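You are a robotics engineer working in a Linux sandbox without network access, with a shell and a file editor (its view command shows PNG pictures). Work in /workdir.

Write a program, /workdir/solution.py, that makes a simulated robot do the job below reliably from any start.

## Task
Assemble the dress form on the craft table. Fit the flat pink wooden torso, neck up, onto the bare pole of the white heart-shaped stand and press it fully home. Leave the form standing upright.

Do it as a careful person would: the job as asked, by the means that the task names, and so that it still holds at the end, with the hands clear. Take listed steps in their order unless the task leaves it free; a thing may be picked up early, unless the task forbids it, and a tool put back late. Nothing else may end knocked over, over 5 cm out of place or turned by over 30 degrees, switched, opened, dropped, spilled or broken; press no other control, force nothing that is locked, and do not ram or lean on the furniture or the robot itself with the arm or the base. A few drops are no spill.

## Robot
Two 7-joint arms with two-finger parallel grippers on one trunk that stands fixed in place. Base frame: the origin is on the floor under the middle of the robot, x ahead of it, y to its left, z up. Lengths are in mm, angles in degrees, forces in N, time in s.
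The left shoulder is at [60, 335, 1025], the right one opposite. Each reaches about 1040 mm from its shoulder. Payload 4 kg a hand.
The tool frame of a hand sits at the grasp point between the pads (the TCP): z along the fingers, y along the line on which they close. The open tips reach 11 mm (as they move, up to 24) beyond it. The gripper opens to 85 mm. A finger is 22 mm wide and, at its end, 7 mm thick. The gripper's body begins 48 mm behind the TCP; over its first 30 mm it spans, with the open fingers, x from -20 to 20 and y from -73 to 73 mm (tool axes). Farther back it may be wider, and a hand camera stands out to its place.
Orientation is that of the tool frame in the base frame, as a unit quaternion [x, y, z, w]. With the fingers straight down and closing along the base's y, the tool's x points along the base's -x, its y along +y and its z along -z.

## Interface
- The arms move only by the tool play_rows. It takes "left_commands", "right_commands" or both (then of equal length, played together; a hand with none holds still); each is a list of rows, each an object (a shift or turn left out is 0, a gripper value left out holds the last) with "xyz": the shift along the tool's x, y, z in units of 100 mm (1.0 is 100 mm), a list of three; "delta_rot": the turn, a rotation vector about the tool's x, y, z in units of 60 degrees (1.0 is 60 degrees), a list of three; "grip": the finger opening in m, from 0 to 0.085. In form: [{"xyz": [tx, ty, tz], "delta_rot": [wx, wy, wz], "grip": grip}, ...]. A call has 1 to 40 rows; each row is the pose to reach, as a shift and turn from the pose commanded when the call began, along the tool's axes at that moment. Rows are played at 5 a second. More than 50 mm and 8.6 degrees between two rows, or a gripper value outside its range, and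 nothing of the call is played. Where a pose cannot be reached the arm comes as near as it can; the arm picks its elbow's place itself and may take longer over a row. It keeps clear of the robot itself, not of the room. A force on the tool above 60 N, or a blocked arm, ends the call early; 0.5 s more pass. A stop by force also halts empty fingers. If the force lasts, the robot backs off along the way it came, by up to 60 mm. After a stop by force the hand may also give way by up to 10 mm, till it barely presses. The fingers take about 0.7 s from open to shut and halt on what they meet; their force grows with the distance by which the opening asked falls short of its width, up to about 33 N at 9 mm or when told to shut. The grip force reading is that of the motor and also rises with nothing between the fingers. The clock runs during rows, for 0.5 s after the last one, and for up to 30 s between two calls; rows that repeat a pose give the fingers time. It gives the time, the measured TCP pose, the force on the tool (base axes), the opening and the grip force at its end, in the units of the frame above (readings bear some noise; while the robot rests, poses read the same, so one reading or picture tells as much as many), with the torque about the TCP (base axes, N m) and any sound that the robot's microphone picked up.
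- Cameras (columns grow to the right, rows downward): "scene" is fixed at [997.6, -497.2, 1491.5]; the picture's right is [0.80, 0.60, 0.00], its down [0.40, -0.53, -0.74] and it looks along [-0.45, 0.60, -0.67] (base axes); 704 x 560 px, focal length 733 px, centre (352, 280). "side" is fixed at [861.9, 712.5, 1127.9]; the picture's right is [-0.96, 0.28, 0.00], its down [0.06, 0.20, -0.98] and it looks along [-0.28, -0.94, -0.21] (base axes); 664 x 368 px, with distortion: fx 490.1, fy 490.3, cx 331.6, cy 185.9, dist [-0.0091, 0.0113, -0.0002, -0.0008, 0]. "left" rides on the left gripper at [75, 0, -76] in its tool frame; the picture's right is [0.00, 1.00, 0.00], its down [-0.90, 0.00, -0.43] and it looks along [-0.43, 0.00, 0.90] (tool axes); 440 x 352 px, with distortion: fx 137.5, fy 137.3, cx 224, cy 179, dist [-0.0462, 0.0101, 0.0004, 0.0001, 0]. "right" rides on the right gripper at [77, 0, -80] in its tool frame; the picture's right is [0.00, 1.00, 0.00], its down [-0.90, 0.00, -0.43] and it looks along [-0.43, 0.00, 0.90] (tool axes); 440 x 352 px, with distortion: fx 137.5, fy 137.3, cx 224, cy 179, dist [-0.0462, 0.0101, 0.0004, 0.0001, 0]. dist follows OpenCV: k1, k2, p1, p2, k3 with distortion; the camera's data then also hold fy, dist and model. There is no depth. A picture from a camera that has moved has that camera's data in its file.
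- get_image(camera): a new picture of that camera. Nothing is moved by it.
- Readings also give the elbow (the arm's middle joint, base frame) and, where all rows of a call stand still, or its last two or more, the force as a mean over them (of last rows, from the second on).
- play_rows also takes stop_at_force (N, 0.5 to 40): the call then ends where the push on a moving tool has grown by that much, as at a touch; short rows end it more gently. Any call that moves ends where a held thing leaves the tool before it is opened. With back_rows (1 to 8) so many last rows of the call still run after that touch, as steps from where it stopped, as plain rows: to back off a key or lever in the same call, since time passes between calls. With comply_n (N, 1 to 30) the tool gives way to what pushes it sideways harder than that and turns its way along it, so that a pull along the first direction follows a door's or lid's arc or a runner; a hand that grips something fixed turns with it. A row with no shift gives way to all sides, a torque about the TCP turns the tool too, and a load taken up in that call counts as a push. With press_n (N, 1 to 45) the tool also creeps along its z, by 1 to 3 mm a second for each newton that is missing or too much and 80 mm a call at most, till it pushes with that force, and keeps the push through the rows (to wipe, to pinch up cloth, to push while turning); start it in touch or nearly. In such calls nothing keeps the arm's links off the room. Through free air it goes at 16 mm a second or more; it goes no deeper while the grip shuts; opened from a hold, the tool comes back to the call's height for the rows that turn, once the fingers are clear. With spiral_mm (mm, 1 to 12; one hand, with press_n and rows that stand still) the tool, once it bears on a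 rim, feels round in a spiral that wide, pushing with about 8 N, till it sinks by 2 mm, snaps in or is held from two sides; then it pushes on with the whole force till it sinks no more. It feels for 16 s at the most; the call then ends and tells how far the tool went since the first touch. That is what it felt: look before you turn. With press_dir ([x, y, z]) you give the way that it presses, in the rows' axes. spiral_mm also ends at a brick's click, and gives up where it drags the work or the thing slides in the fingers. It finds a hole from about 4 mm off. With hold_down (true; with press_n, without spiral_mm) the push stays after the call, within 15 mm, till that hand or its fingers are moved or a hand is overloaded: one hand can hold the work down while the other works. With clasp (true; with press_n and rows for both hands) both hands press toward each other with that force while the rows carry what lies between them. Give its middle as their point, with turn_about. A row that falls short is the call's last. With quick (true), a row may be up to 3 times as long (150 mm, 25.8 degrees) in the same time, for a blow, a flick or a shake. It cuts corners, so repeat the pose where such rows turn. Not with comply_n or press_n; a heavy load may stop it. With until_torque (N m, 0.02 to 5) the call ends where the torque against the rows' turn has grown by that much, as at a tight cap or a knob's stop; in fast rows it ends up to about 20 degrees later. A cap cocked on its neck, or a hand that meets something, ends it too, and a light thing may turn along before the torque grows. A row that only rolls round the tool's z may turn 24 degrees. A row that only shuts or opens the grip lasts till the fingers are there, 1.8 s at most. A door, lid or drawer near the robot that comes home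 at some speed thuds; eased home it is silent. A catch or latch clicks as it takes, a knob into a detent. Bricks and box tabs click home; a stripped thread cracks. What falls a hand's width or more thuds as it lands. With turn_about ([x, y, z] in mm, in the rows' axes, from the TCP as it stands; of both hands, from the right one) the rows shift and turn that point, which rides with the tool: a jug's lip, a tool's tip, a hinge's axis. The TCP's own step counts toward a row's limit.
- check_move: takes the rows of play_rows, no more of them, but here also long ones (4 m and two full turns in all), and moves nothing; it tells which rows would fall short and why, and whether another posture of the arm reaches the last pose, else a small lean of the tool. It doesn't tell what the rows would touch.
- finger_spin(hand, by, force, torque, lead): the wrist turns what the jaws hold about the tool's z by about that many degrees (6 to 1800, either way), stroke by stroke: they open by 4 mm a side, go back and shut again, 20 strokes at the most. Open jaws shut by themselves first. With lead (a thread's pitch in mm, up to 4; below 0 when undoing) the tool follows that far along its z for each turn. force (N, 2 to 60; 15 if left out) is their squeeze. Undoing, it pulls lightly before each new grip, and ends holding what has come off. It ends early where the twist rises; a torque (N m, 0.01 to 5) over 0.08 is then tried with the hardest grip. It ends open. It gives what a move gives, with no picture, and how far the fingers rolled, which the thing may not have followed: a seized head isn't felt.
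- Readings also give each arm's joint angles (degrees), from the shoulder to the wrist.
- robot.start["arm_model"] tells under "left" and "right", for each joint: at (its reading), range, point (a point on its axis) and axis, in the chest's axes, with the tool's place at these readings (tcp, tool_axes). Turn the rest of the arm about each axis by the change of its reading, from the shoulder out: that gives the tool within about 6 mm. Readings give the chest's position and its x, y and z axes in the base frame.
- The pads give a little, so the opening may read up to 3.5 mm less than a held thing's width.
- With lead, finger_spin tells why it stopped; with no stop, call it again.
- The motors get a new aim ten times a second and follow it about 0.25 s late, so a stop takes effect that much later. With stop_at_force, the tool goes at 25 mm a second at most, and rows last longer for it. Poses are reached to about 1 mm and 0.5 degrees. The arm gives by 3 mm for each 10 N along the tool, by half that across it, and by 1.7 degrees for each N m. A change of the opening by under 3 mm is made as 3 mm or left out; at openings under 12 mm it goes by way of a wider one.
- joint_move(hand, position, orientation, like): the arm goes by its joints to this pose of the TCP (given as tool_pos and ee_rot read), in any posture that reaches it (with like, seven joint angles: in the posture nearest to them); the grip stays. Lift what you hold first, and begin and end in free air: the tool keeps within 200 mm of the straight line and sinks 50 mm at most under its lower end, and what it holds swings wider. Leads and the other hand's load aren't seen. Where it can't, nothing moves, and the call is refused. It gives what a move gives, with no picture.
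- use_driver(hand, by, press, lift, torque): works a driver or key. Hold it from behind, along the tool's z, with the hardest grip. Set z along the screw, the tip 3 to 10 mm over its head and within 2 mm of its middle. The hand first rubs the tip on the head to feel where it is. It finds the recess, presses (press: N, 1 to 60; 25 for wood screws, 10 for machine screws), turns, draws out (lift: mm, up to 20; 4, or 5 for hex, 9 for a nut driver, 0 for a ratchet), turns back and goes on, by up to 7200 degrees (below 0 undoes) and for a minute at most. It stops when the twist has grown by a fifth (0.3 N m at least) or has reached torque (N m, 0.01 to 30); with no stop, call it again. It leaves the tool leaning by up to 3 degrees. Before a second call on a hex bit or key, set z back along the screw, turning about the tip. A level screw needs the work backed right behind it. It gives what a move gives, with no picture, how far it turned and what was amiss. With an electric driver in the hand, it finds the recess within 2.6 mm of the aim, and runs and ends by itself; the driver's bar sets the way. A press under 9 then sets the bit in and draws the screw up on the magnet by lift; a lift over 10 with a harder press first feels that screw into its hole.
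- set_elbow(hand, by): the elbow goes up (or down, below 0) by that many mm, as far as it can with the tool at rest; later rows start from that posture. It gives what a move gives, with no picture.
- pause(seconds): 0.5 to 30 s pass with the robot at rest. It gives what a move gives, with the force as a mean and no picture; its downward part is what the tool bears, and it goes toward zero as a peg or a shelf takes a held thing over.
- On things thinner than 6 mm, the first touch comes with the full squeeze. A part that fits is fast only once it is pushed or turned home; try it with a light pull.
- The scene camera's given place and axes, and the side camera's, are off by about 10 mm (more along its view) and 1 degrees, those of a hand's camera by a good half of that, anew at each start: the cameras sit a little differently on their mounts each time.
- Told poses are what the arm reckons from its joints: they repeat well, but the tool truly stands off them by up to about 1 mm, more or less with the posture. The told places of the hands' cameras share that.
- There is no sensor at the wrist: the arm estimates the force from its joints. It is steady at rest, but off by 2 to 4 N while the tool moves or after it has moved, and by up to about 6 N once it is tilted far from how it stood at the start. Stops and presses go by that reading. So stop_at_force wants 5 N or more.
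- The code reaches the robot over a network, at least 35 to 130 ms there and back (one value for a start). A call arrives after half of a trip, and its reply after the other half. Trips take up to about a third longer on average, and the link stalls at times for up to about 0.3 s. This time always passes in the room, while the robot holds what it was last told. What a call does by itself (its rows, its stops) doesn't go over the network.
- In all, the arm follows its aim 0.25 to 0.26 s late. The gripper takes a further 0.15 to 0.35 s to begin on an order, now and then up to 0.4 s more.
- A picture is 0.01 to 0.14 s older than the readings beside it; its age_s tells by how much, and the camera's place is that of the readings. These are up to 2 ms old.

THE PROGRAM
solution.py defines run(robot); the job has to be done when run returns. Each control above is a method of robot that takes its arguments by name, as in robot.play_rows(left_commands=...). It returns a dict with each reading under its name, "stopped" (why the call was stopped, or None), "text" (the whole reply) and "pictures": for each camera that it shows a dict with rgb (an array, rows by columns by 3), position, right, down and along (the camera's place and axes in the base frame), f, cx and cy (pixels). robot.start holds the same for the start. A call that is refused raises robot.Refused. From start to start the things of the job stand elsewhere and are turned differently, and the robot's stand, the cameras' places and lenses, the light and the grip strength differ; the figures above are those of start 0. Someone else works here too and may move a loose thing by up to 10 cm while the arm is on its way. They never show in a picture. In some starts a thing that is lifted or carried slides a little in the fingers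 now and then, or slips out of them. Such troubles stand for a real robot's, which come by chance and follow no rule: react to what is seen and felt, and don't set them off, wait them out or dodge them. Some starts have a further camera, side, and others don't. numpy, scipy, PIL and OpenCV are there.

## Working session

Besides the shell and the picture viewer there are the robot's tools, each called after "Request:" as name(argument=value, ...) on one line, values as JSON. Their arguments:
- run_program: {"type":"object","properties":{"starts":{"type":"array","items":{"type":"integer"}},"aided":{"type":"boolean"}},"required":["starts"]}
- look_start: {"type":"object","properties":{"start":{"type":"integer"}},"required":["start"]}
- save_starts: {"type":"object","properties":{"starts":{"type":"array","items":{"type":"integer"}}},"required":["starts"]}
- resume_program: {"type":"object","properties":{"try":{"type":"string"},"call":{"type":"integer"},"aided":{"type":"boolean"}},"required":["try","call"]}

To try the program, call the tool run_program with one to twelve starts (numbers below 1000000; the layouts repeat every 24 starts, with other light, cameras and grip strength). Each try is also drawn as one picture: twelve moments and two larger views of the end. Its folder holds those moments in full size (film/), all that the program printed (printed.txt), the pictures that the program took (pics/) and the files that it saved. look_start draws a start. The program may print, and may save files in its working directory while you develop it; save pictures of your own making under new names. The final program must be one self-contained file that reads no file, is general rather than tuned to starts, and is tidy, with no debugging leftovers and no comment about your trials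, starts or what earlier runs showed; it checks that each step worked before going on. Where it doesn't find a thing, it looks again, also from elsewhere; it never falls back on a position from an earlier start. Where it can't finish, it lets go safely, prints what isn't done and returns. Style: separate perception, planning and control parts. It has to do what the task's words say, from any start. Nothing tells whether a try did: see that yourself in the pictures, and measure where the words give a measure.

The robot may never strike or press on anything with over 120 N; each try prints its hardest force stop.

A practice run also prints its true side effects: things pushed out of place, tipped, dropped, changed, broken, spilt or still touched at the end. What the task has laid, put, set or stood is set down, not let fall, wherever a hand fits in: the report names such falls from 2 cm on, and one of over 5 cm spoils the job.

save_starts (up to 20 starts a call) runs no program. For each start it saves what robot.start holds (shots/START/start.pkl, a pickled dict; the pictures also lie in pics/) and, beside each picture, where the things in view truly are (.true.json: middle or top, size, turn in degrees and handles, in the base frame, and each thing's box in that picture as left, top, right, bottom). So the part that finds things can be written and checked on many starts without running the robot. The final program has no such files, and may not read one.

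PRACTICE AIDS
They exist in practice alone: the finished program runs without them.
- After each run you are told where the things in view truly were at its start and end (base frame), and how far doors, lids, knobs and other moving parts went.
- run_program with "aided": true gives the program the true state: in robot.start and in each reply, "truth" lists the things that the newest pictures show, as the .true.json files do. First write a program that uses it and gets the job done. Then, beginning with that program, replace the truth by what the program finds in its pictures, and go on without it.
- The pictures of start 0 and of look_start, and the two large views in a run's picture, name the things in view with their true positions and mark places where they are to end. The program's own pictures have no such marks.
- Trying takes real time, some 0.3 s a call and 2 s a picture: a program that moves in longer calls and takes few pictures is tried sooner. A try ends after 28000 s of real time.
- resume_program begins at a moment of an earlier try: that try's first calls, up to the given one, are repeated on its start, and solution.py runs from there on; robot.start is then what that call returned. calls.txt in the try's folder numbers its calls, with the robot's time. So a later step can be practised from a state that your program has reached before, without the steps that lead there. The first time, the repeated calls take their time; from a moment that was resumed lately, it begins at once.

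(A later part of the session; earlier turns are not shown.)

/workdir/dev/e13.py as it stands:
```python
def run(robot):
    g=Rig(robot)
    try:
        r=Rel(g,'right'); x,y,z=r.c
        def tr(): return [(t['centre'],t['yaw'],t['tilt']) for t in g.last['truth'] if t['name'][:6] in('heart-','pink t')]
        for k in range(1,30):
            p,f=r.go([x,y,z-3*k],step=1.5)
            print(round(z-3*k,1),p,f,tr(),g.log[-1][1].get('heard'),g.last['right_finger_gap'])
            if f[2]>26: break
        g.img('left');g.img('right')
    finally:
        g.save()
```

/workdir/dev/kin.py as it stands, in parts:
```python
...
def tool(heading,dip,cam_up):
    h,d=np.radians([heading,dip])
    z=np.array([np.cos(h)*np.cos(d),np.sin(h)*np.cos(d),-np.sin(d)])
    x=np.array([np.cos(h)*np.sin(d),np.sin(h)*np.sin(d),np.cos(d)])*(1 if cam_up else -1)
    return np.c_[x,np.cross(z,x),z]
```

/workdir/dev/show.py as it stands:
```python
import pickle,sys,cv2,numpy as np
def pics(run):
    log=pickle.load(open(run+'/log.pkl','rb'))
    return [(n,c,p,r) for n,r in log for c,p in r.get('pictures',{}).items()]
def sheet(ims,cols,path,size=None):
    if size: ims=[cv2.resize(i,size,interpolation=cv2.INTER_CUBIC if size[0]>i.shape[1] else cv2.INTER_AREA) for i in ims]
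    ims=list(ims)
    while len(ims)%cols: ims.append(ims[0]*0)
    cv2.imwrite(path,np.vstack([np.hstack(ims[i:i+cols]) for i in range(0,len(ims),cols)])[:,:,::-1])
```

View /workdir/start0/pics/000_scene.png

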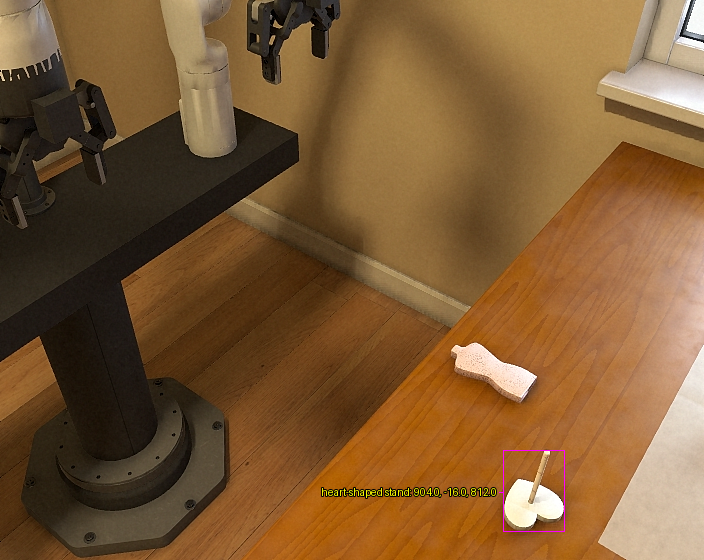

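```bash
cd /workdir; python - <<'E'
import pickle,json,glob
for n in range(24):
    s=pickle.load(open(f'shots/{n}/start.pkl','rb'))
    T={}
    for f in glob.glob(f'shots/{n}/pics/*.true.json'):
        j=json.load(open(f))
        j=j if isinstance(j,list) else j.get('things',j)
        for t in j: T[t['name']]=t
    print(n,list(s['pictures']),s['left_tool_pos'],s['right_tool_pos'],s['chest position'],[(k[:6],v.get('centre'),v.get('yaw')) for k,v in T.items() if k[:6] in('heart-','pink t')])
print(T.keys())
E
ls runs/016_start5 runs/016_start5/pics; cat runs/016_start5/printed.txt; cat runs/015_start5/printed.txt
```

```text
0 ['scene', 'right', 'left', 'side'] [431.9, 158.9, 1088.2] [417.6, -192.9, 1074.9] [0.1, -0.0, 1024.8] [('heart-', [904.0, -16.0, 812.0], -126.0)]
1 ['scene', 'right', 'left', 'side'] [417.6, 192.6, 1129.9] [439.8, -134.1, 1087.0] [0.3, -0.1, 1025.0] [('heart-', [845.0, -83.0, 812.0], 59.0)]
2 ['scene', 'right', 'left', 'side'] [443.8, 118.9, 1128.4] [394.2, -237.2, 1143.3] [0.0, -0.1, 1024.7] [('heart-', [822.0, -244.0, 812.0], -95.0)]
3 ['scene', 'right', 'left', 'side'] [443.9, 119.1, 1042.2] [384.6, -252.7, 1145.2] [-0.0, -0.0, 1024.8] [('heart-', [833.0, -148.0, 812.0], -3.0)]
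4 ['scene', 'right', 'left', 'side'] [412.2, 203.7, 1102.3] [414.0, -198.6, 1143.5] [-0.0, -0.2, 1024.6] [('heart-', [934.0, -27.0, 812.0], -124.0)]
5 ['scene', 'right', 'left', 'side'] [490.9, 233.7, 1052.8] [432.9, -153.7, 1069.6] [0.1, 0.1, 1024.8] [('heart-', [836.0, 4.0, 812.0], -118.0), ('pink t', [723.0, 80.0, 766.0], -90.0)]
6 ['scene', 'right', 'left', 'side'] [470.1, 273.2, 1091.0] [438.4, -137.4, 1045.7] [0.1, 0.1, 1024.9] [('heart-', [814.0, -28.0, 812.0], 94.0)]
7 ['scene', 'right', 'left', 'side'] [426.4, 172.5, 1082.7] [399.7, -227.6, 1101.0] [0.2, 0.1, 1024.9] [('heart-', [918.0, -176.0, 812.0], -139.0)]
8 ['scene', 'right', 'left', 'side'] [410.1, 207.7, 1113.2] [415.4, -197.7, 1124.4] [0.0, 0.0, 1024.7] [('heart-', [721.0, -13.0, 812.0], -60.0)]
9 ['scene', 'right', 'left', 'side'] [446.4, 108.2, 1055.3] [398.8, -228.7, 1094.7] [0.1, -0.1, 1024.9] [('heart-', [866.0, -303.0, 812.0], 157.0), ('pink t', [773.0, 130.0, 766.0], -90.0)]
10 ['scene', 'right', 'left', 'side'] [452.2, 79.5, 1110.4] [438.6, -321.4, 1121.3] [-0.1, -0.1, 1024.8] [('heart-', [832.0, -318.0, 812.0], -21.0), ('pink t', [723.0, 80.0, 766.0], -90.0)]
11 ['scene', 'right', 'left', 'side'] [431.9, 157.4, 1121.2] [434.3, -152.0, 1095.9] [0.1, -0.0, 1024.7] [('heart-', [833.0, -75.0, 812.0], 27.0)]
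12 ['scene', 'right', 'left', 'side'] [436.8, 144.9, 1080.6] [425.0, -175.4, 1099.8] [-0.0, -0.0, 1024.9] [('heart-', [883.0, -84.0, 812.0], -84.0)]
13 ['scene', 'right', 'left', 'side'] [413.9, 201.6, 1075.4] [441.0, -129.2, 1096.4] [-0.1, -0.2, 1024.8] [('heart-', [782.0, 27.0, 812.0], -98.0), ('pink t', [723.0, 130.0, 766.0], -90.0)]
14 ['scene', 'right', 'left', 'side'] [455.8, 64.1, 1108.2] [429.8, -334.3, 1110.9] [0.1, -0.2, 1024.9] [('heart-', [839.0, -320.0, 812.0], 81.0)]
15 ['scene', 'right', 'left', 'side'] [444.2, 118.9, 1061.1] [454.4, -299.0, 1083.4] [-0.0, 0.0, 1024.7] [('heart-', [955.0, -233.0, 812.0], 53.0)]
16 ['scene', 'right', 'left', 'side'] [417.5, 192.4, 1077.3] [499.3, -214.5, 1054.9] [-0.1, -0.2, 1024.8] [('heart-', [775.0, -100.0, 812.0], -117.0)]
17 ['scene', 'right', 'left', 'side'] [417.5, 191.2, 1136.6] [354.9, -123.7, 1148.2] [-0.0, 0.2, 1024.8] [('heart-', [873.0, 5.0, 812.0], 103.0)]
18 ['scene', 'right', 'left', 'side'] [411.9, 204.3, 1090.8] [498.4, -217.0, 1058.2] [-0.1, 0.1, 1024.7] [('heart-', [766.0, -76.0, 812.0], 69.0)]
19 ['scene', 'right', 'left', 'side'] [425.6, 175.1, 1077.1] [415.9, -196.3, 1118.4] [-0.1, 0.0, 1024.8] [('heart-', [953.0, -230.0, 812.0], -86.0)]
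20 ['scene', 'right', 'left', 'side'] [432.5, 157.4, 1100.2] [405.8, -215.8, 1086.0] [0.0, -0.2, 1024.6] [('heart-', [909.0, -190.0, 812.0], -166.0)]
21 ['scene', 'right', 'left', 'side'] [482.7, 249.3, 1066.0] [431.6, -157.8, 1118.1] [0.0, -0.1, 1024.8] [('heart-', [908.0, 56.0, 812.0], -12.0), ('pink t', [773.0, 130.0, 766.0], -90.0)]
22 ['scene', 'right', 'left', 'side'] [436.9, 145.8, 1067.4] [446.8, -309.5, 1091.9] [-0.1, 0.1, 1024.8] [('heart-', [773.0, -220.0, 812.0], 90.0)]
23 ['scene', 'right', 'left', 'side'] [399.6, 226.7, 1115.4] [427.1, -171.2, 1124.1] [-0.0, -0.1, 1024.8] [('heart-', [798.0, 10.0, 812.0], -98.0)]
dict_keys(['heart-shaped stand'])
runs/016_start5:
calls.txt
film
film.png
log.pkl
pics
printed.txt
solution.py

runs/016_start5/pics:
069_left.json
069_left.png
070_right.json
070_right.png
start t 51.8 None
927.4 [837.5   2.8 927.7] [-0.8 -2.4 -1.3] [([836.0, 4.0, 812.0], -118.0, 0), ([838.0, 3.0, 916.0], -155.0, 0)] None 12.0
924.4 [837.7   2.8 924.5] [-0.4 -3.1  0.5] [([836.0, 4.0, 812.0], -118.0, 0), ([838.0, 3.0, 912.0], -155.0, 0)] None 12.0
921.4 [837.6   2.7 922.1] [-0.5 -1.4  1.9] [([836.0, 4.0, 812.0], -118.0, 0), ([838.0, 3.0, 910.0], -155.0, 0)] None 12.0
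918.4 [837.5   2.7 922. ] [-0.7 -1.5  4.6] [([836.0, 4.0, 812.0], -118.0, 0), ([838.0, 3.0, 910.0], -155.0, 0)] None 12.0
915.4 [837.5   2.9 921.9] [-0.9 -1.7  7.3] [([836.0, 4.0, 812.0], -118.0, 0), ([838.0, 3.0, 910.0], -155.0, 0)] None 12.0
912.4 [837.5   3.1 921.7] [ 0.2 -2.1  9.3] [([836.0, 4.0, 812.0], -118.0, 0), ([838.0, 3.0, 910.0], -155.0, 0)] None 12.0
909.4 [837.3   3.4 921.4] [ 0.5 -1.8 11.6] [([836.0, 4.0, 812.0], -118.0, 0), ([838.0, 3.0, 909.0], -155.0, 0)] None 12.0
906.4 [837.5   3.7 920.3] [ 0.3 -1.8 13.5] [([836.0, 4.0, 812.0], -118.0, 0), ([838.0, 3.0, 909.0], -155.0, 0)] snap 12.0
903.4 [837.7   4.  920.2] [-0.4 -2.1 16.3] [([836.0, 4.0, 812.0], -118.0, 0), ([839.0, 4.0, 909.0], -155.0, 1)] None 12.0
900.4 [837.9   4.  920. ] [-1.1 -1.8 18.4] [([836.0, 4.0, 812.0], -118.0, 0), ([839.0, 4.0, 909.0], -155.0, 1)] None 12.0
897.4 [837.8   4.3 919.7] [-0.3 -2.2 21.3] [([836.0, 4.0, 812.0], -118.0, 0), ([839.0, 4.0, 909.0], -155.0, 1)] None 12.0
894.4 [838.3   4.3 918.9] [-0.3 -1.9 23.4] [([837.0, 5.0, 812.0], -118.0, 0), ([839.0, 4.0, 909.0], -155.0, 1)] None 12.0
891.4 [838.4   4.2 914.4] [-0.6 -1.1 22.7] [([837.0, 5.0, 812.0], -118.0, 0), ([839.0, 4.0, 909.0], -155.0, 1)] None 12.0
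888.4 [838.3   4.2 913.4] [ 0.4 -1.2 23.4] [([837.0, 5.0, 812.0], -118.0, 0), ([839.0, 4.0, 909.0], -155.0, 1)] None 12.0
885.4 [838.3   4.2 910.5] [ 1.3 -1.9 22.7] [([837.0, 5.0, 812.0], -118.0, 0), ([839.0, 4.0, 909.0], -155.0, 1)] None 12.0
882.4 [838.5   4.2 907.9] [ 1.7 -1.  23.4] [([837.0, 5.0, 812.0], -118.0, 0), ([839.0, 4.0, 909.0], -155.0, 1)] None 12.0
879.4 [838.4   4.3 907.7] [ 1.  -1.3 26.4] [([837.0, 5.0, 812.0], -118.0, 0), ([839.0, 4.0, 908.0], -155.0, 1)] None 12.0
start t 49.4 None
836.7 2.6 [837.2   3.1 936.9] [837.5   2.8 930.5] [-0.4 -1.7  0.4] [[836.0, 4.0, 812.0], [838.0, 3.0, 918.0]]
836.2 2.6 [837.1   2.9 937.6] [836.7   2.6 932.8] [-1.1 -1.1  2.4] [[836.0, 4.0, 812.0], [837.0, 2.0, 921.0]]
836.7 2.1 [837.5   2.4 937.4] [837.6   2.4 932.8] [-1.4 -1.2  2.6] [[836.0, 4.0, 812.0], [838.0, 2.0, 921.0]]
836.7 3.1 [836.7   3.4 937.2] [837.5   3.9 932.8] [ 0.8 -2.2  2.7] [[836.0, 4.0, 812.0], [838.0, 4.0, 921.0]]
837.2 2.6 [837.8   2.4 937.8] [837.9   2.7 930.7] [-0.3 -0.6 -1.3] [[836.0, 4.0, 812.0], [838.0, 2.0, 919.0]]
836.2 2.1 [837.2   1.9 937.5] [836.9   2.3 930.9] [ 1.6  0.9 -0.8] [[836.0, 4.0, 812.0], [838.0, 2.0, 919.0]]
836.2 3.1 [836.5   3.2 937.6] [836.7   3.  932.9] [-0.6 -0.7  3.2] [[836.0, 4.0, 812.0], [837.0, 3.0, 921.0]]
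837.2 2.1 [838.1   2.9 937.7] [837.4   2.1 932.8] [-0.5 -1.3  1.4] [[836.0, 4.0, 812.0], [838.0, 2.0, 921.0]]
837.2 3.1 [837.7   3.  937.7] [837.7   2.9 931. ] [-0.1  0.6 -0.1] [[836.0, 4.0, 812.0], [838.0, 3.0, 919.0]]
835.7 2.6 [836.6   3.  937.2] [836.1   3.6 936. ] [-2.  -1.7  6.5] [[836.0, 4.0, 812.0], [837.0, 3.0, 921.0]]
836.7 1.6 [837.3   1.7 937.7] [837.2   1.5 935.7] [-3.7 -0.1  6.1] [[836.0, 4.0, 812.0], [838.0, 1.0, 921.0]]
836.7 3.6 [836.7   4.  938. ] [837.    3.2 930.7] [-0.8 -1.9 -1.6] [[836.0, 4.0, 812.0], [837.0, 3.0, 916.0]]
837.7 2.6 [838.2   2.8 937.9] [838.1   2.8 935.9] [-1.6 -0.8  4.3] [[836.0, 4.0, 812.0], [839.0, 2.0, 921.0]]
835.7 2.1 [836.4   2.1 937.2] [836.4   2.3 935.9] [-2.4 -1.3  3.2] [[836.0, 4.0, 812.0], [837.0, 2.0, 921.0]]
835.7 3.1 [836.6   3.6 937.7] [836.6   3.3 931.2] [-1.1  0.4  0.6] [[836.0, 4.0, 812.0], [837.0, 3.0, 916.0]]
836.2 1.6 [836.3   1.9 938.5] [836.4   1.8 935.9] [-0.7 -1.2  4. ] [[836.0, 4.0, 812.0], [837.0, 1.0, 921.0]]
836.2 3.6 [836.5   4.5 937.9] [836.6   4.3 935.9] [-1.4 -2.   5. ] [[836.0, 4.0, 812.0], [837.0, 4.0, 921.0]]
837.2 1.6 [837.8   1.9 937.9] [837.9   1.8 936. ] [ 0.6 -0.7  2.6] [[836.0, 4.0, 812.0], [838.0, 1.0, 921.0]]
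837.2 3.6 [837.2   4.1 937.9] [837.3   4.  936. ] [-0.4 -1.5  4.4] [[836.0, 4.0, 812.0], [838.0, 3.0, 921.0]]
837.7 2.1 [837.8   2.4 938.1] [838.1   2.2 935.8] [-1.1 -2.2  4.5] [[836.0, 4.0, 812.0], [838.0, 2.0, 921.0]]
837.7 3.1 [838.2   3.7 938.1] [838.4   3.6 935.9] [-1.5 -0.3  4. ] [[836.0, 4.0, 812.0], [839.0, 3.0, 921.0]]
```

```bash
cd /workdir/dev; python - <<'E'
from show import *
P=pics('../runs/015_start5')
print(len(P),[ (n,c) for n,c,p,r in P[:8]])
Q=pics('../runs/010_start5')
print([(n,c) for n,c,p,r in Q])
ims=[p['rgb'] for n,c,p,r in P if c in('left','right')][-2:]+[p['rgb'] for n,c,p,r in Q if c in('left','right')][2:6]
sheet(ims,3,'/tmp/a.png',(660,528))
E
```

```text
43 [('start', 'right'), ('img left', 'left'), ('img right', 'right'), ('img left', 'left'), ('img right', 'right'), ('img left', 'left'), ('img right', 'right'), ('img left', 'left')]
[('start', 'scene'), ('start', 'right'), ('start', 'left'), ('start', 'side'), ('img left', 'left'), ('img left', 'left'), ('img left', 'left'), ('img left', 'left'), ('img right', 'right'), ('img scene', 'scene'), ('img right', 'right'), ('img left', 'left'), ('img scene', 'scene'), ('img side', 'side'), ('img left', 'left'), ('img left', 'left'), ('img right', 'right')]
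```

```bash
cd /workdir/dev; python - <<'E'
from show import *
P=pics('../runs/015_start5')
Q=pics('../runs/010_start5')
h=[p['rgb'] for n,c,p,r in Q if c in('left','right')]
ims=[p['rgb'] for n,c,p,r in P if c in('left','right')][-2:]+[h[i] for i in (3,5,7,8,9,10)]+[pics('../runs/005_start5')[6][2]['rgb']]
sheet(ims,3,'/tmp/a.png',(660,528))
E
```

```text
(no output)
```

View /tmp/a.png

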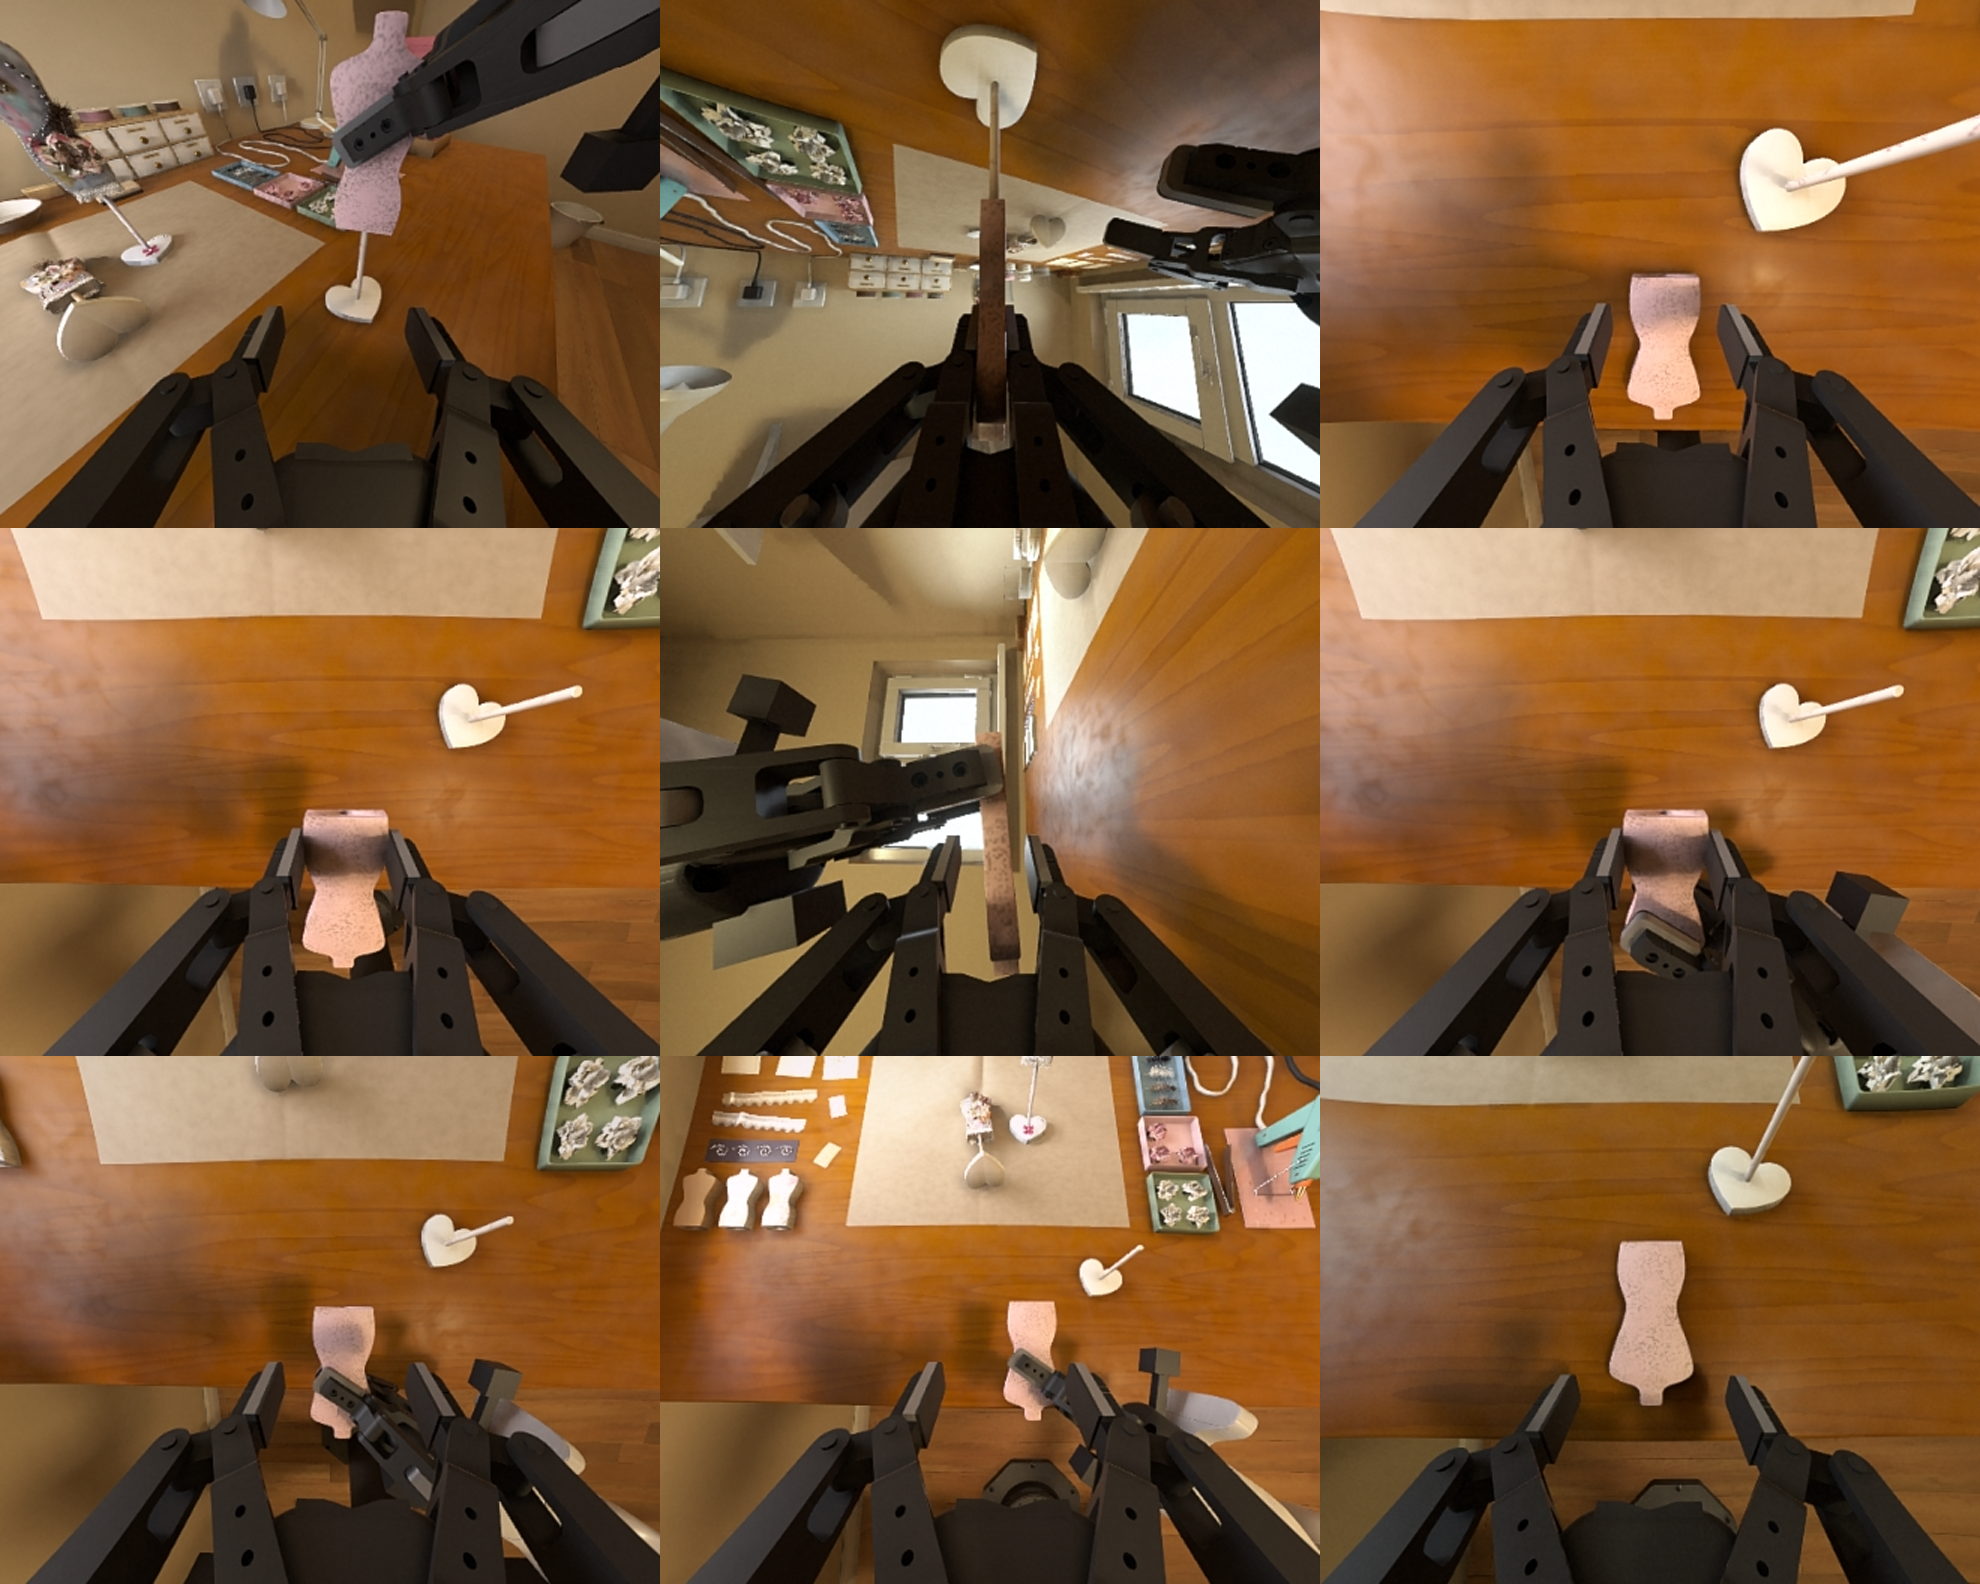

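```bash
mkdir -p /workdir/src && cd /workdir/src && cat > a_geometry.py <<'E'
"""Fit the pink torso of a dress form onto the pole of its heart-shaped stand.

One hand lifts the flat torso by its hips and passes it to the other, which takes
it by its faces, turns it neck up, finds the pole under the eyes of both hand
cameras and presses it home.

Lengths are in mm, angles in degrees, forces in N. Poses are 4 x 4 matrices.
"""
import itertools
from collections import namedtuple

import cv2
import numpy as np
from scipy.interpolate import CubicSpline
from scipy.ndimage import gaussian_filter1d
from scipy.spatial.transform import Rotation

HANDS = ("left", "right")
OTHER = {"left": "right", "right": "left"}
UP = np.array([0.0, 0.0, 1.0])


class Setback(Exception):
    """A step did not work; the job goes on from what is seen next."""


# ------------------------------------------------------------------ geometry

def unit(v):
    v = np.asarray(v, float)
    return v / np.maximum(np.linalg.norm(v, axis=-1, keepdims=True), 1e-12)


def frame(rotation=None, origin=(0, 0, 0)):
    pose = np.eye(4)
    if rotation is not None:
        pose[:3, :3] = rotation
    pose[:3, 3] = origin
    return pose


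def shift(x=0.0, y=0.0, z=0.0):
    return frame(origin=(x, y, z))


def turn(x=0.0, y=0.0, z=0.0):
    return frame(cv2.Rodrigues(np.radians([x, y, z], dtype=float))[0])


def inverse(pose):
    return frame(pose[:3, :3].T, -pose[:3, :3].T @ pose[:3, 3])


def apply(pose, points):
    return np.asarray(points) @ pose[:3, :3].T + pose[:3, 3]


def to_pose(step):
    """The pose made of a shift and a rotation vector."""
    return shift(*step[:3]) @ turn(*step[3:])


def to_step(pose):
    return np.r_[pose[:3, 3], Rotation.from_matrix(pose[:3, :3]).as_rotvec(degrees=True)]


def carry_over(pose):
    """Maps a small step of a frame to the step of a frame that rides on it at `pose`."""
    back, (x, y, z) = pose[:3, :3].T, np.radians(pose[:3, 3])
    lever = np.array([[0, z, -y], [-z, 0, x], [y, -x, 0]])
    return np.block([[back, back @ lever], [np.zeros((3, 3)), back]])


def angle_between(a, b):
    return np.degrees(np.arccos(np.clip(unit(a) @ unit(b), -1, 1)))


def bearing(v):
    return np.degrees(np.arctan2(v[1], v[0]))


def wrap(angle):
    return (angle + 180) % 360 - 180


def pointing(heading, dip, roll=0.0):
    """A frame whose z points this way; without roll its x is on the upper side."""
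    return turn(z=heading) @ turn(y=90 + dip) @ turn(z=180 + roll)


# -------------------------------------------------------------------- shapes

Plate = namedtuple("Plate", "points normals low high")


def plate(half_outline, low, high, spacing=2.5):
    """A flat part, mirrored about its y axis, as points along its outline."""
    points, normals = [], []
    for piece in half_outline:
        curve = CubicSpline(np.arange(len(piece)), piece)(np.linspace(0, len(piece) - 1, 200))
        run = np.r_[0, np.cumsum(np.linalg.norm(np.diff(curve, axis=0), axis=1))]
        marks = np.linspace(0, run[-1], 2 * round(run[-1] / spacing) + 1)
        even = np.column_stack([np.interp(marks, run, c) for c in curve.T])
        points.append(even[1::2])
        normals.append(unit(even[2::2] - even[:-2:2])[:, ::-1] * [1, -1])
    both = [np.vstack([np.vstack(a), np.vstack(a) * [-1, 1]]) for a in (points, normals)]
    return Plate(*[np.pad(a, ((0, 0), (0, 1))) for a in both], low, high)


# The torso's origin is the mouth of its hole, y runs to the neck, z through its faces.
TORSO_LENGTH, HIP_HEIGHT, HIP_WIDTH, HOLE_DEPTH = 112.7, 19.0, 46.9, 12.0
TORSO = plate([
    [(0, 0), (21.6, 0)],
    [(21.6, 0), (22.3, 4), (22.9, 8), (23.2, 12), (23.4, 16), (23.4, 20), (23.2, 24),
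     (22.6, 27.9), (21.6, 31.9), (20.4, 35.8), (19, 39.8), (17.5, 43.9), (16.8, 48),
     (17, 52), (17.9, 56), (18.9, 60), (20.2, 64), (21.7, 68), (23, 72), (24.2, 76),
     (25.3, 80), (26.2, 84), (26.8, 88), (26.4, 91.9), (25.2, 94.1), (23.6, 95.5),
     (20, 97.4), (15.2, 99.1), (10.7, 100.8), (8.1, 102.8), (6.9, 105.4), (6.7, 109),
     (6.5, TORSO_LENGTH)],
    [(6.5, TORSO_LENGTH), (0, TORSO_LENGTH)]], -6.0, 6.0)
TORSO_BOX = np.array([[(-27, 0, -6), (27, TORSO_LENGTH, 6)]])

# The stand's origin is on the table under its pole, y runs to the heart's notch.
POLE_RADIUS, POLE_TOP = 3.0, 104.0
HEART = plate([
    [(0, -30.6), (4.6, -27.9), (8.5, -25.4), (12.1, -22.9), (15.3, -20.3), (18.5, -17.5),
     (21.6, -14.5), (24.9, -11.1), (28.2, -7), (31.1, -2), (33.3, 3.9), (33.7, 10.3),
     (32, 16.5), (28.3, 21.8), (22.9, 25.3), (16.4, 26.3), (9.6, 24.5), (3.8, 19.5),
     (0, 13.5)]], 0.0, 8.0)
PLATES = {"torso": TORSO, "stand": HEART}

FULLY_OPEN = 85.0


def tip_reach(gap):
    """How far the fingertips stand beyond the grasp point at this opening."""
    return 11 + 57.15 * (np.sqrt(1 - (gap / 114.3 - 0.1) ** 2) - 0.766)


def hand_boxes(gap):
    """The hand as boxes (two corners each) in its tool frame; the two pads come first."""
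    inner, tip = gap / 2, tip_reach(gap)
    finger = np.array([[(-11, inner, tip - 38), (11, inner + 11, tip)],
                       [(-14, inner, tip - 60), (14, inner + 30, tip - 38)],
                       [(-20, 0.6 * inner, -90), (20, max(inner + 30, 62), tip - 60)]])
    fingers = np.sort(np.stack([finger, finger * [1, -1, 1]], 1).reshape(-1, 2, 3), axis=1)
    body = [[(-38, -43, -150), (38, 43, -72)],
            [(-48, -48, -330), (48, 48, -140)],
            [(-62, -18, -125), (-30, 18, -85)],
            [(40, -28, -200), (115, 28, -135)],
            [(30, -22, -115), (100, 22, -70)]]
    return np.vstack([fingers, body])


def box_points(boxes):
    """Corners, edge middles and face middles of boxes."""
    mix = np.array(list(itertools.product((0, 0.5, 1), repeat=3)))
    return (boxes[:, :1] + mix * (boxes[:, 1:] - boxes[:, :1])).reshape(-1, 3)


def box_distance(boxes, points):
    outside = np.maximum(boxes[:, :1] - points, points - boxes[:, 1:])
    return np.linalg.norm(np.maximum(outside, 0), axis=2).min()


def behind_boxes(boxes, eye, points):
    """Which points the boxes hide from the eye."""
    ray = points - eye + 1e-9
    a, b = (boxes[:, :1] - eye) / ray, (boxes[:, 1:] - eye) / ray
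    enter, leave = np.minimum(a, b).max(2), np.maximum(a, b).min(2)
    return ((enter < leave) & (enter > 0) & (enter < 1)).any(0)


E
cat > b_perception.py <<'E'
# ---------------------------------------------------------------- perception

TABLE_HEIGHT = 760.0
WORK_ZONE = ((500, 1150), (-650, 600))      # where either arm could reach the table

Edges = namedtuple("Edges", "points tangents group blur")
Evidence = namedtuple("Evidence", "information pull support")


class View:
    """One picture with its camera's lens and told place."""

    def __init__(self, camera, picture):
        self.camera = camera
        self.rgb = picture["rgb"].astype(np.float32)
        axes = np.column_stack([picture["right"], picture["down"], picture["along"]])
        self.told = frame(Rotation.from_matrix(axes).as_matrix(), picture["position"])
        self.focal = np.array([picture["f"], picture.get("fy", picture["f"])])
        self.centre = np.array([picture["cx"], picture["cy"]])
        self.distortion = picture.get("dist", np.zeros(5))
        smooth = cv2.GaussianBlur(self.rgb, (0, 0), 0.9)
        dy, dx = np.gradient(smooth, axis=(0, 1))
        slope = dx + 1j * dy
        self.grain = (slope ** 2).sum(2) / ((np.abs(slope) ** 2).sum(2) + 12.0 ** 2)

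    def project(self, points):
        depth = np.maximum(points[..., 2], 1.0)
        a, b = np.clip(points[..., 0] / depth, -3, 3), np.clip(points[..., 1] / depth, -3, 3)
        k1, k2, p1, p2, k3 = self.distortion
        r = a * a + b * b
        radial = 1 + r * (k1 + r * (k2 + r * k3))
        return np.stack([a * radial + 2 * p1 * a * b + p2 * (r + 2 * a * a),
                         b * radial + 2 * p2 * a * b + p1 * (r + 2 * b * b)],
                        -1) * self.focal + self.centre

    def shows(self, points, margin=5):
        pixels, size = self.project(points), np.array(self.rgb.shape[1::-1])
        return (points[..., 2] > 20) & ((pixels > margin) & (pixels < size - 1 - margin)).all(-1)

    def sample(self, pixels):
        return cv2.remap(self.rgb, pixels.astype(np.float32), None, cv2.INTER_CUBIC,
                         borderMode=cv2.BORDER_REPLICATE)

    def across(self, points, tangents):
        """Pixels of edge points and the edges' normals in the picture."""
        pixels = self.project(points)
        along = unit(self.project(points + 0.1 * tangents) - pixels)
        return pixels, np.stack([-along[..., 1], along[..., 0]], -1)

    def nearest_edges(self, pixels, normals, reach):
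        """Offset and strength of the colour edge next to each pixel, along its normal."""
        steps = np.arange(-reach - 2.5, reach + 2.6, 0.5)
        lines = pixels[:, None] + steps[:, None] * normals[:, None]
        aside = (normals[:, ::-1] * [1, -1])[:, None]
        profile = sum(self.sample(lines + k * aside) for k in (-1, 0, 1)) / 3
        slope = 2 * np.linalg.norm(
            gaussian_filter1d(profile, 1.4, axis=1, order=1, mode="nearest"), axis=2)
        before, here, after = slope[:, :-2], slope[:, 1:-1], slope[:, 2:]
        steps = steps[1:-1]
        peaks = here * ((here >= before) & (here > after) & (np.abs(steps) <= reach))
        best = np.arange(len(pixels)), (peaks * np.exp(-(steps / reach) ** 2)).argmax(1)
        bend = np.minimum(before + after - 2 * here, -1e-6)
        return (steps + 0.25 * (before - after) / bend)[best], peaks[best]


def plate_edges(view, shape, pose):
    """The edges of a plate that face the camera; a thin wall counts as one blurred edge."""
    eye = inverse(pose)[:3, 3]
    near, far = shape.high, shape.low
    if eye[2] < (near + far) / 2:
        near, far = far, near
    front, back = shape.points + near * UP, shape.points + far * UP
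    tangents = np.cross(UP, shape.normals) * np.sign(near - far)
    sight = unit(eye - front)
    wall = (sight * shape.normals).sum(1)
    face = sight[:, 2] * np.sign(near - far) > 0.15
    pixels, normals = view.across(apply(pose, front), tangents @ pose[:3, :3].T)
    width = np.abs(((view.project(apply(pose, back)) - pixels) * normals).sum(1))
    broad = (wall > 0) & (width > 3.5) & (face | (wall > 0.4))
    thin = (wall > 0) & (width <= 3.5) & face
    kinds = [(front, tangents, face & (wall <= 0), 0 * width),
             ((front + back) / 2, tangents, thin, width / 2),
             (front, tangents, broad, 0 * width),
             (back, tangents, broad, 0 * width)]
    return [Edges(p[use], t[use], np.full(use.sum(), k), blur[use])
            for k, (p, t, use, blur) in enumerate(kinds)]


def pole_edges(pose):
    """The two flanks of the stand's pole."""
    aside = unit(np.cross(UP, inverse(pose)[:3, 3])) * POLE_RADIUS
    axis = np.arange(HEART.high + 6, POLE_TOP - 2, 2.5)[:, None] * UP
    return [Edges(axis + side * aside, np.tile(side * UP, (len(axis), 1)),
                  np.full(len(axis), group), np.zeros(len(axis)))
            for group, side in ((4, 1), (5, -1))]


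def visible_edges(view, part, pose, screens):
    """The part's edges in this picture, less those behind screens (pose, boxes)."""
    pieces = plate_edges(view, PLATES[part], pose)
    if part == "stand":
        pieces += pole_edges(pose)
    edges = Edges(*map(np.concatenate, zip(*pieces)))
    points = apply(pose, edges.points)
    keep = view.shows(points)
    for place, boxes in screens:
        back = inverse(place)
        keep &= ~behind_boxes(boxes, back[:3, 3], apply(back, points))
    return Edges(*[field[keep] for field in edges])


def edge_motion(view, edges, pose):
    """Pixels and normals of edges, and how far each moves for a small step of the part."""
    points = apply(pose, edges.points)
    pixels, normals = view.across(points, edges.tangents @ pose[:3, :3].T)
    slide = np.column_stack([((view.project(points + 0.01 * axis) - pixels) * normals).sum(1)
                             for axis in pose[:3, :3].T]) / 0.01
    return pixels, normals, np.hstack([slide, np.radians(np.cross(edges.points, slide))])


def coarse_match(view, edges, pose, spread):
    """The best pose on a grid over the three doubts that show most in the picture."""
    _, normals, motion = edge_motion(view, edges, pose)
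    root = np.linalg.cholesky(spread + 1e-9 * np.eye(6))
    _, sizes, modes = np.linalg.svd(motion @ root / np.sqrt(len(motion)), full_matrices=False)
    ranges = [np.linspace(-3, 3, 2 * min(round(2.5 * size), 12) + 1) if size > 0.4 else [0.0]
              for size in sizes[:3]]
    grid = np.array(list(itertools.product(*ranges)))
    grid = grid[(grid ** 2).sum(1) < 12]
    steps = grid @ modes[:3] @ root.T
    turns = Rotation.from_rotvec(steps[:, 3:], degrees=True).as_matrix()
    points = apply(pose, edges.points[::2] @ turns.transpose(0, 2, 1) + steps[:, None, :3])
    pixels = np.rint(view.project(points)).astype(int)
    grain = view.grain[pixels[..., 1].clip(0, view.grain.shape[0] - 1),
                       pixels[..., 0].clip(0, view.grain.shape[1] - 1)]
    score = (grain * (normals[::2] @ [1, -1j]) ** 2).real.mean(1) - 0.006 * (grid ** 2).sum(1)
    return pose @ to_pose(steps[score.argmax()])


def weigh_edges(view, edges, pose, reach):
    """What the picture's edges say about a small step of the part from this pose.

    Light and blur shift all edges of one kind alike, so each kind has a free offset.
    """
    pixels, normals, motion = edge_motion(view, edges, pose)
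    offset, strength = view.nearest_edges(pixels, normals, reach)
    grain = view.grain[tuple(np.rint(pixels + offset[:, None] * normals).astype(int).T[::-1])]
    found = (strength > 6) & ((grain * (normals @ [1, -1j]) ** 2).real > 0.6 * np.abs(grain))
    noise = np.hypot(0.3, 4 / np.maximum(strength, 1)) + 0.3 * edges.blur
    weight = found / noise ** 2 / (1 + (offset / (0.4 * reach + edges.blur)) ** 2) ** 2
    shared = np.column_stack([0.3 * (edges.group[:, None] == np.arange(6)), edges.blur])
    both = np.hstack([motion, shared])
    normal, pull = both.T @ (both * weight[:, None]), both.T @ (offset * weight)
    free = normal[:6, 6:] @ np.linalg.inv(normal[6:, 6:] + np.eye(shared.shape[1]))
    agrees = found & (np.abs(offset) < 1.0 + edges.blur)
    return Evidence(normal[:6, :6] - free @ normal[6:, :6], pull[:6] - free @ pull[6:],
                    agrees.mean())


def spot(view, camera, part, table_height, cell=2.0):
    """Likely places (x, y, yaw) of a part lying on the table, the best first.

    The picture is laid onto the plane of the part's top and matched with its outline.
    Both parts are far bluer than the wood.
    """
    shape = PLATES[part]
    xs, ys = (np.arange(*span, cell) for span in WORK_ZONE)
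    plane = np.stack([*np.meshgrid(xs, ys), np.full((len(ys), len(xs)), table_height)], -1)
    points = apply(inverse(camera), plane + (shape.high - shape.low) * UP)
    blue = np.sqrt(np.maximum(view.sample(view.project(points))[..., 2], 0) + 10)
    slope = np.dstack(np.gradient(cv2.GaussianBlur(blue, (0, 0), 1.0))[::-1])
    field = slope / np.sqrt((slope ** 2).sum(2, keepdims=True) + 0.35 ** 2)
    field = (field * view.shows(points)[..., None]).astype(np.float32)
    middle = shape.points.mean(0)
    half = int(np.linalg.norm(shape.points - middle, axis=1).max() / cell) + 2
    field = cv2.copyMakeBorder(field, half, half, half, half, cv2.BORDER_CONSTANT)
    yaws, scores = np.arange(0, 360, 6), []
    for yaw in yaws:
        stencil = np.zeros((2 * half + 1, 2 * half + 1, 2), np.float32)
        cells = np.rint(apply(turn(z=yaw), shape.points - middle) / cell).astype(int) + half
        np.add.at(stencil, (cells[:, 1], cells[:, 0]), -apply(turn(z=yaw), shape.normals)[:, :2])
        scores.append(cv2.matchTemplate(field, stencil, cv2.TM_CCORR) / len(cells))
    best, which = np.max(scores, 0), np.argmax(scores, 0)
    places = []
    while len(places) < 5 and best.max() > 0.4:
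        row, column = np.unravel_index(best.argmax(), best.shape)
        places.append((float(best.max()), shift(xs[column], ys[row], -shape.low)
                       @ turn(z=yaws[which[row, column]]) @ shift(*-middle)))
        cv2.circle(best, (int(column), int(row)), int(30 / cell), 0, -1)
    return places


class Scene:
    """Poses of the parts, hands and cameras, with their joint uncertainty.

    Every node has a pose in its parent. A hand's own pose is the small amount by
    which it stands off the place that the arm tells.
    """

    NODES = ("table", "stand", "torso", "left", "right", "left eye", "right eye")
    ARM_DOUBT = (0.5, 0.5, 0.5, 0.1, 0.1, 0.1)

    def __init__(self, start):
        self.parent, self.local, self.told, self.gap, self.mount = {}, {}, {}, {}, {}
        self.spread = np.zeros((6 * len(self.NODES),) * 2)
        self.place("table", None, shift(z=TABLE_HEIGHT), (0, 0, 4, 0, 0, 0))
        self.read(start)
        for hand in HANDS:
            self.place(hand, None, np.eye(4), self.ARM_DOUBT)
            self.mount[hand] = inverse(self.told[hand]) @ View(hand, start["pictures"][hand]).told
            self.place(hand + " eye", hand, self.mount[hand], (4, 4, 5, 0.6, 0.6, 0.6))

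    def span(self, node):
        first = 6 * self.NODES.index(node)
        return slice(first, first + 6)

    def knows(self, node):
        return node in self.local

    def forget(self, node):
        self.local.pop(node, None)
        self.parent.pop(node, None)

    def place(self, node, parent, pose, doubt, about=np.eye(4)):
        self.parent[node], self.local[node] = parent, pose
        self.spread[self.span(node)] = self.spread[:, self.span(node)] = 0
        self.loosen(node, doubt, about)

    def loosen(self, node, doubt, about=np.eye(4)):
        """Adds doubt, given along and about the axes of the frame `about` in the node."""
        root = carry_over(inverse(about)) * doubt
        self.spread[self.span(node), self.span(node)] += root @ root.T

    def pose(self, node):
        if node in HANDS:
            return self.told[node] @ self.local[node]
        parent = self.parent[node]
        return self.pose(parent) @ self.local[node] if parent else self.local[node]

    def tell(self, hand, pose):
        """Takes a hand's told pose; its error is another one the farther it has moved."""
        if self.knows(hand):
            step = to_step(inverse(self.told[hand]) @ pose)
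            kept = np.exp(-(np.linalg.norm(step[:3]) / 600 + np.linalg.norm(step[3:]) / 120))
            self.local[hand] = to_pose(kept * to_step(self.local[hand]))
            self.spread[self.span(hand)] *= kept
            self.spread[:, self.span(hand)] *= kept
            self.loosen(hand, np.sqrt(1 - kept ** 2) * np.array(self.ARM_DOUBT))
        self.told[hand] = pose

    def read(self, reply):
        for hand in HANDS:
            rotation = Rotation.from_quat(reply[hand + "_ee_rot"]).as_matrix()
            self.tell(hand, frame(rotation, reply[hand + "_tool_pos"]))
            self.gap[hand] = reply[hand + "_finger_gap"]

    def take(self, view):
        """A hand camera's place is told more finely than that of its tool."""
        if view.camera in HANDS:
            self.tell(view.camera, view.told @ inverse(self.mount[view.camera]))
        return view

    def camera(self, view):
        return self.pose(view.camera + " eye") if view.camera in HANDS else view.told

    def relative(self, part, observer):
        """The part's pose in the observer's frame, and how each node's step changes it."""
        pose, effect = self.pose(part), np.zeros((6, len(self.spread)))
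        for node, sign in ((part, 1), (observer, -1)):
            while node:
                effect[:, self.span(node)] += sign * carry_over(inverse(self.pose(node)) @ pose)
                node = self.parent[node]
        return inverse(self.pose(observer)) @ pose, effect

    def screens(self, view, part):
        """What may stand between a camera and the part, in the camera's frame."""
        bodies = [(hand, hand_boxes(self.gap[hand])[:-1 if hand == view.camera else None])
                  for hand in HANDS]
        if part == "stand" and self.knows("torso"):
            bodies.append(("torso", TORSO_BOX))
        back = inverse(self.camera(view))
        return [(back @ self.pose(node), boxes + [[-2], [2]]) for node, boxes in bodies]

    def fit(self, view, part, needed=0.6):
        """Refines all poses by the part's edges in a hand camera's picture.

        Returns the share of edges that agree (None if the part is out of view), and
        changes nothing if that is less than needed.
        """
        eye, before = view.camera + " eye", dict(self.local)
        pose, effect = self.relative(part, eye)
        edges = visible_edges(view, part, pose, self.screens(view, part))
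        if len(edges.points) < 25:
            return None
        guess = coarse_match(view, edges, pose, effect @ self.spread @ effect.T)
        step = np.zeros(len(self.spread))
        for reach in (4, 3, 3, 2, 2, 1.5, 1.5):
            edges = visible_edges(view, part, guess, self.screens(view, part))
            if len(edges.points) < 20:
                self.local = before
                return None
            evidence = weigh_edges(view, edges, guess, reach)
            gain = self.spread @ effect.T @ np.linalg.inv(
                np.eye(6) + evidence.information @ effect @ self.spread @ effect.T)
            lag = to_step(inverse(guess) @ pose) - effect @ step
            step = gain @ (evidence.pull - evidence.information @ lag)
            self.local = {node: before[node] @ to_pose(step[self.span(node)]) for node in before}
            pose, effect = self.relative(part, eye)
            guess = pose
        if evidence.support < needed:
            self.local = before
        else:
            self.spread = self.spread - gain @ evidence.information @ effect @ self.spread
            self.spread = (self.spread + self.spread.T) / 2
        return evidence.support


E
cat > ../dev/lib.py <<'E'
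import sys,glob,pickle,time
src=''.join(open(f).read() for f in sorted(glob.glob('/workdir/src/[a-e]_*.py')))
exec(compile(src,'/tmp/all_src.py','exec')); open('/tmp/all_src.py','w').write(src)
from show import sheet
np.set_printoptions(precision=2,suppress=True,linewidth=200)
def draw(sc,view,parts=('stand','torso'),boxes=False,k=3):
    im=cv2.resize(view.rgb.astype('u1'),None,fx=k,fy=k,interpolation=cv2.INTER_CUBIC)
    def P(uv): return tuple(np.rint(((uv+.5)*k-.5)*16).astype(int).tolist())
    for part in parts:
        if not sc.knows(part): continue
        pose=inverse(sc.camera(view))@sc.pose(part)
        e=visible_edges(view,part,pose,sc.screens(view,part))
        for uv,g in zip(view.project(apply(pose,e.points)),e.group):
            cv2.circle(im,P(uv),14,[(0,255,0),(255,255,0),(0,255,255),(255,0,255),(0,0,255),(0,0,255)][g],-1,cv2.LINE_AA,4)
    if boxes:
        for T,B in sc.screens(view,'torso'):
            for b in B+[[2],[-2]]:
                c=np.array(list(itertools.product(*b.T)))
                for i in range(8):
                    for j in (1,2,4):
                        if not i&j:
                            q=apply(T,np.linspace(c[i],c[i|j],12)); q=q[view.shows(q,-30)]
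                            uv=view.project(q)
                            for a,bb in zip(uv,uv[1:]): cv2.line(im,P(a),P(bb),(0,200,255),1,cv2.LINE_AA,4)
    return im
E
cd ../dev; cat > t1.py <<'E'
from lib import *
log=pickle.load(open('../runs/010_start5/log.pkl','rb'))
sc=Scene(log[0][1]); ims=[]
for n,r in log[1:]:
    if 'left_tool_pos' in r: sc.read(r)
    if n=='grip left' and sc.gap['left']<50:
        sc.place('torso','left',inverse(sc.pose('left'))@sc.pose('torso'),(1,2,2,5,2,2),shift(y=19))
    if n=='grip right':
        sc.place('torso','right',inverse(sc.pose('right'))@sc.pose('torso'),(2,2,2,5,2,4),shift(y=68))
    for c,p in r.get('pictures',{}).items():
        if c not in HANDS: continue
        v=sc.take(View(c,p))
        for part in('stand','torso'):
            t=time.time()
            if not sc.knows(part):
                pl=spot(v,sc.camera(v),part,760); print(part,[(round(s,2),T[:2,3],round(bearing(T[:,0]))) for s,T in pl],time.time()-t)
                if not pl: continue
                sc.place(part,'table',pl[0][1],(8,8,0.1,0.1,0.1,5))
            t=time.time(); s=sc.fit(v,part); T=sc.pose(part)
            print(n,part,s,T[:3,3],round(bearing(T[:,0]),1),T[:3,2],'%.2fs'%(time.time()-t))
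        print('   mount',to_step(inverse(sc.mount[c])@sc.local[c+' eye']),sc.pose('table')[2,3])
        ims.append(draw(sc,v,boxes=True,k=2))
sheet(ims[:4],2,'/tmp/a.png'); sheet(ims[4:8],2,'/tmp/b.png'); sheet(ims[8:],2,'/tmp/c.png')
E
python t1.py
```

```text
stand [(0.93, array([839.48,  -2.54]), -120), (0.66, array([ 952.29, -199.64]), -144), (0.64, array([ 959.95, -131.83]), 138), (0.64, array([754.9 ,  76.77]), 162), (0.62, array([704.81,  76.66]), -156)] 1.3903117179870605Traceback (most recent call last):
  File "/workdir/dev/t1.py", line 19, in <module>
    t=time.time(); s=sc.fit(v,part); T=sc.pose(part)
                     ~~~~~~^^^^^^^^
  File "/tmp/all_src.py", line 475, in fit
    evidence = weigh_edges(view, edges, guess, reach)
  File "/tmp/all_src.py", line 320, in weigh_edges
    grain = view.grain[tuple(np.rint(pixels + offset[:, None] * normals).astype(int).T[::-1])]
            ~~~~~~~~~~^^^^^^^^^^^^^^^^^^^^^^^^^^^^^^^^^^^^^^^^^^^^^^^^^^^^^^^^^^^^^^^^^^^^^^^^
IndexError: index 606071 is out of bounds for axis 0 with size 352
```

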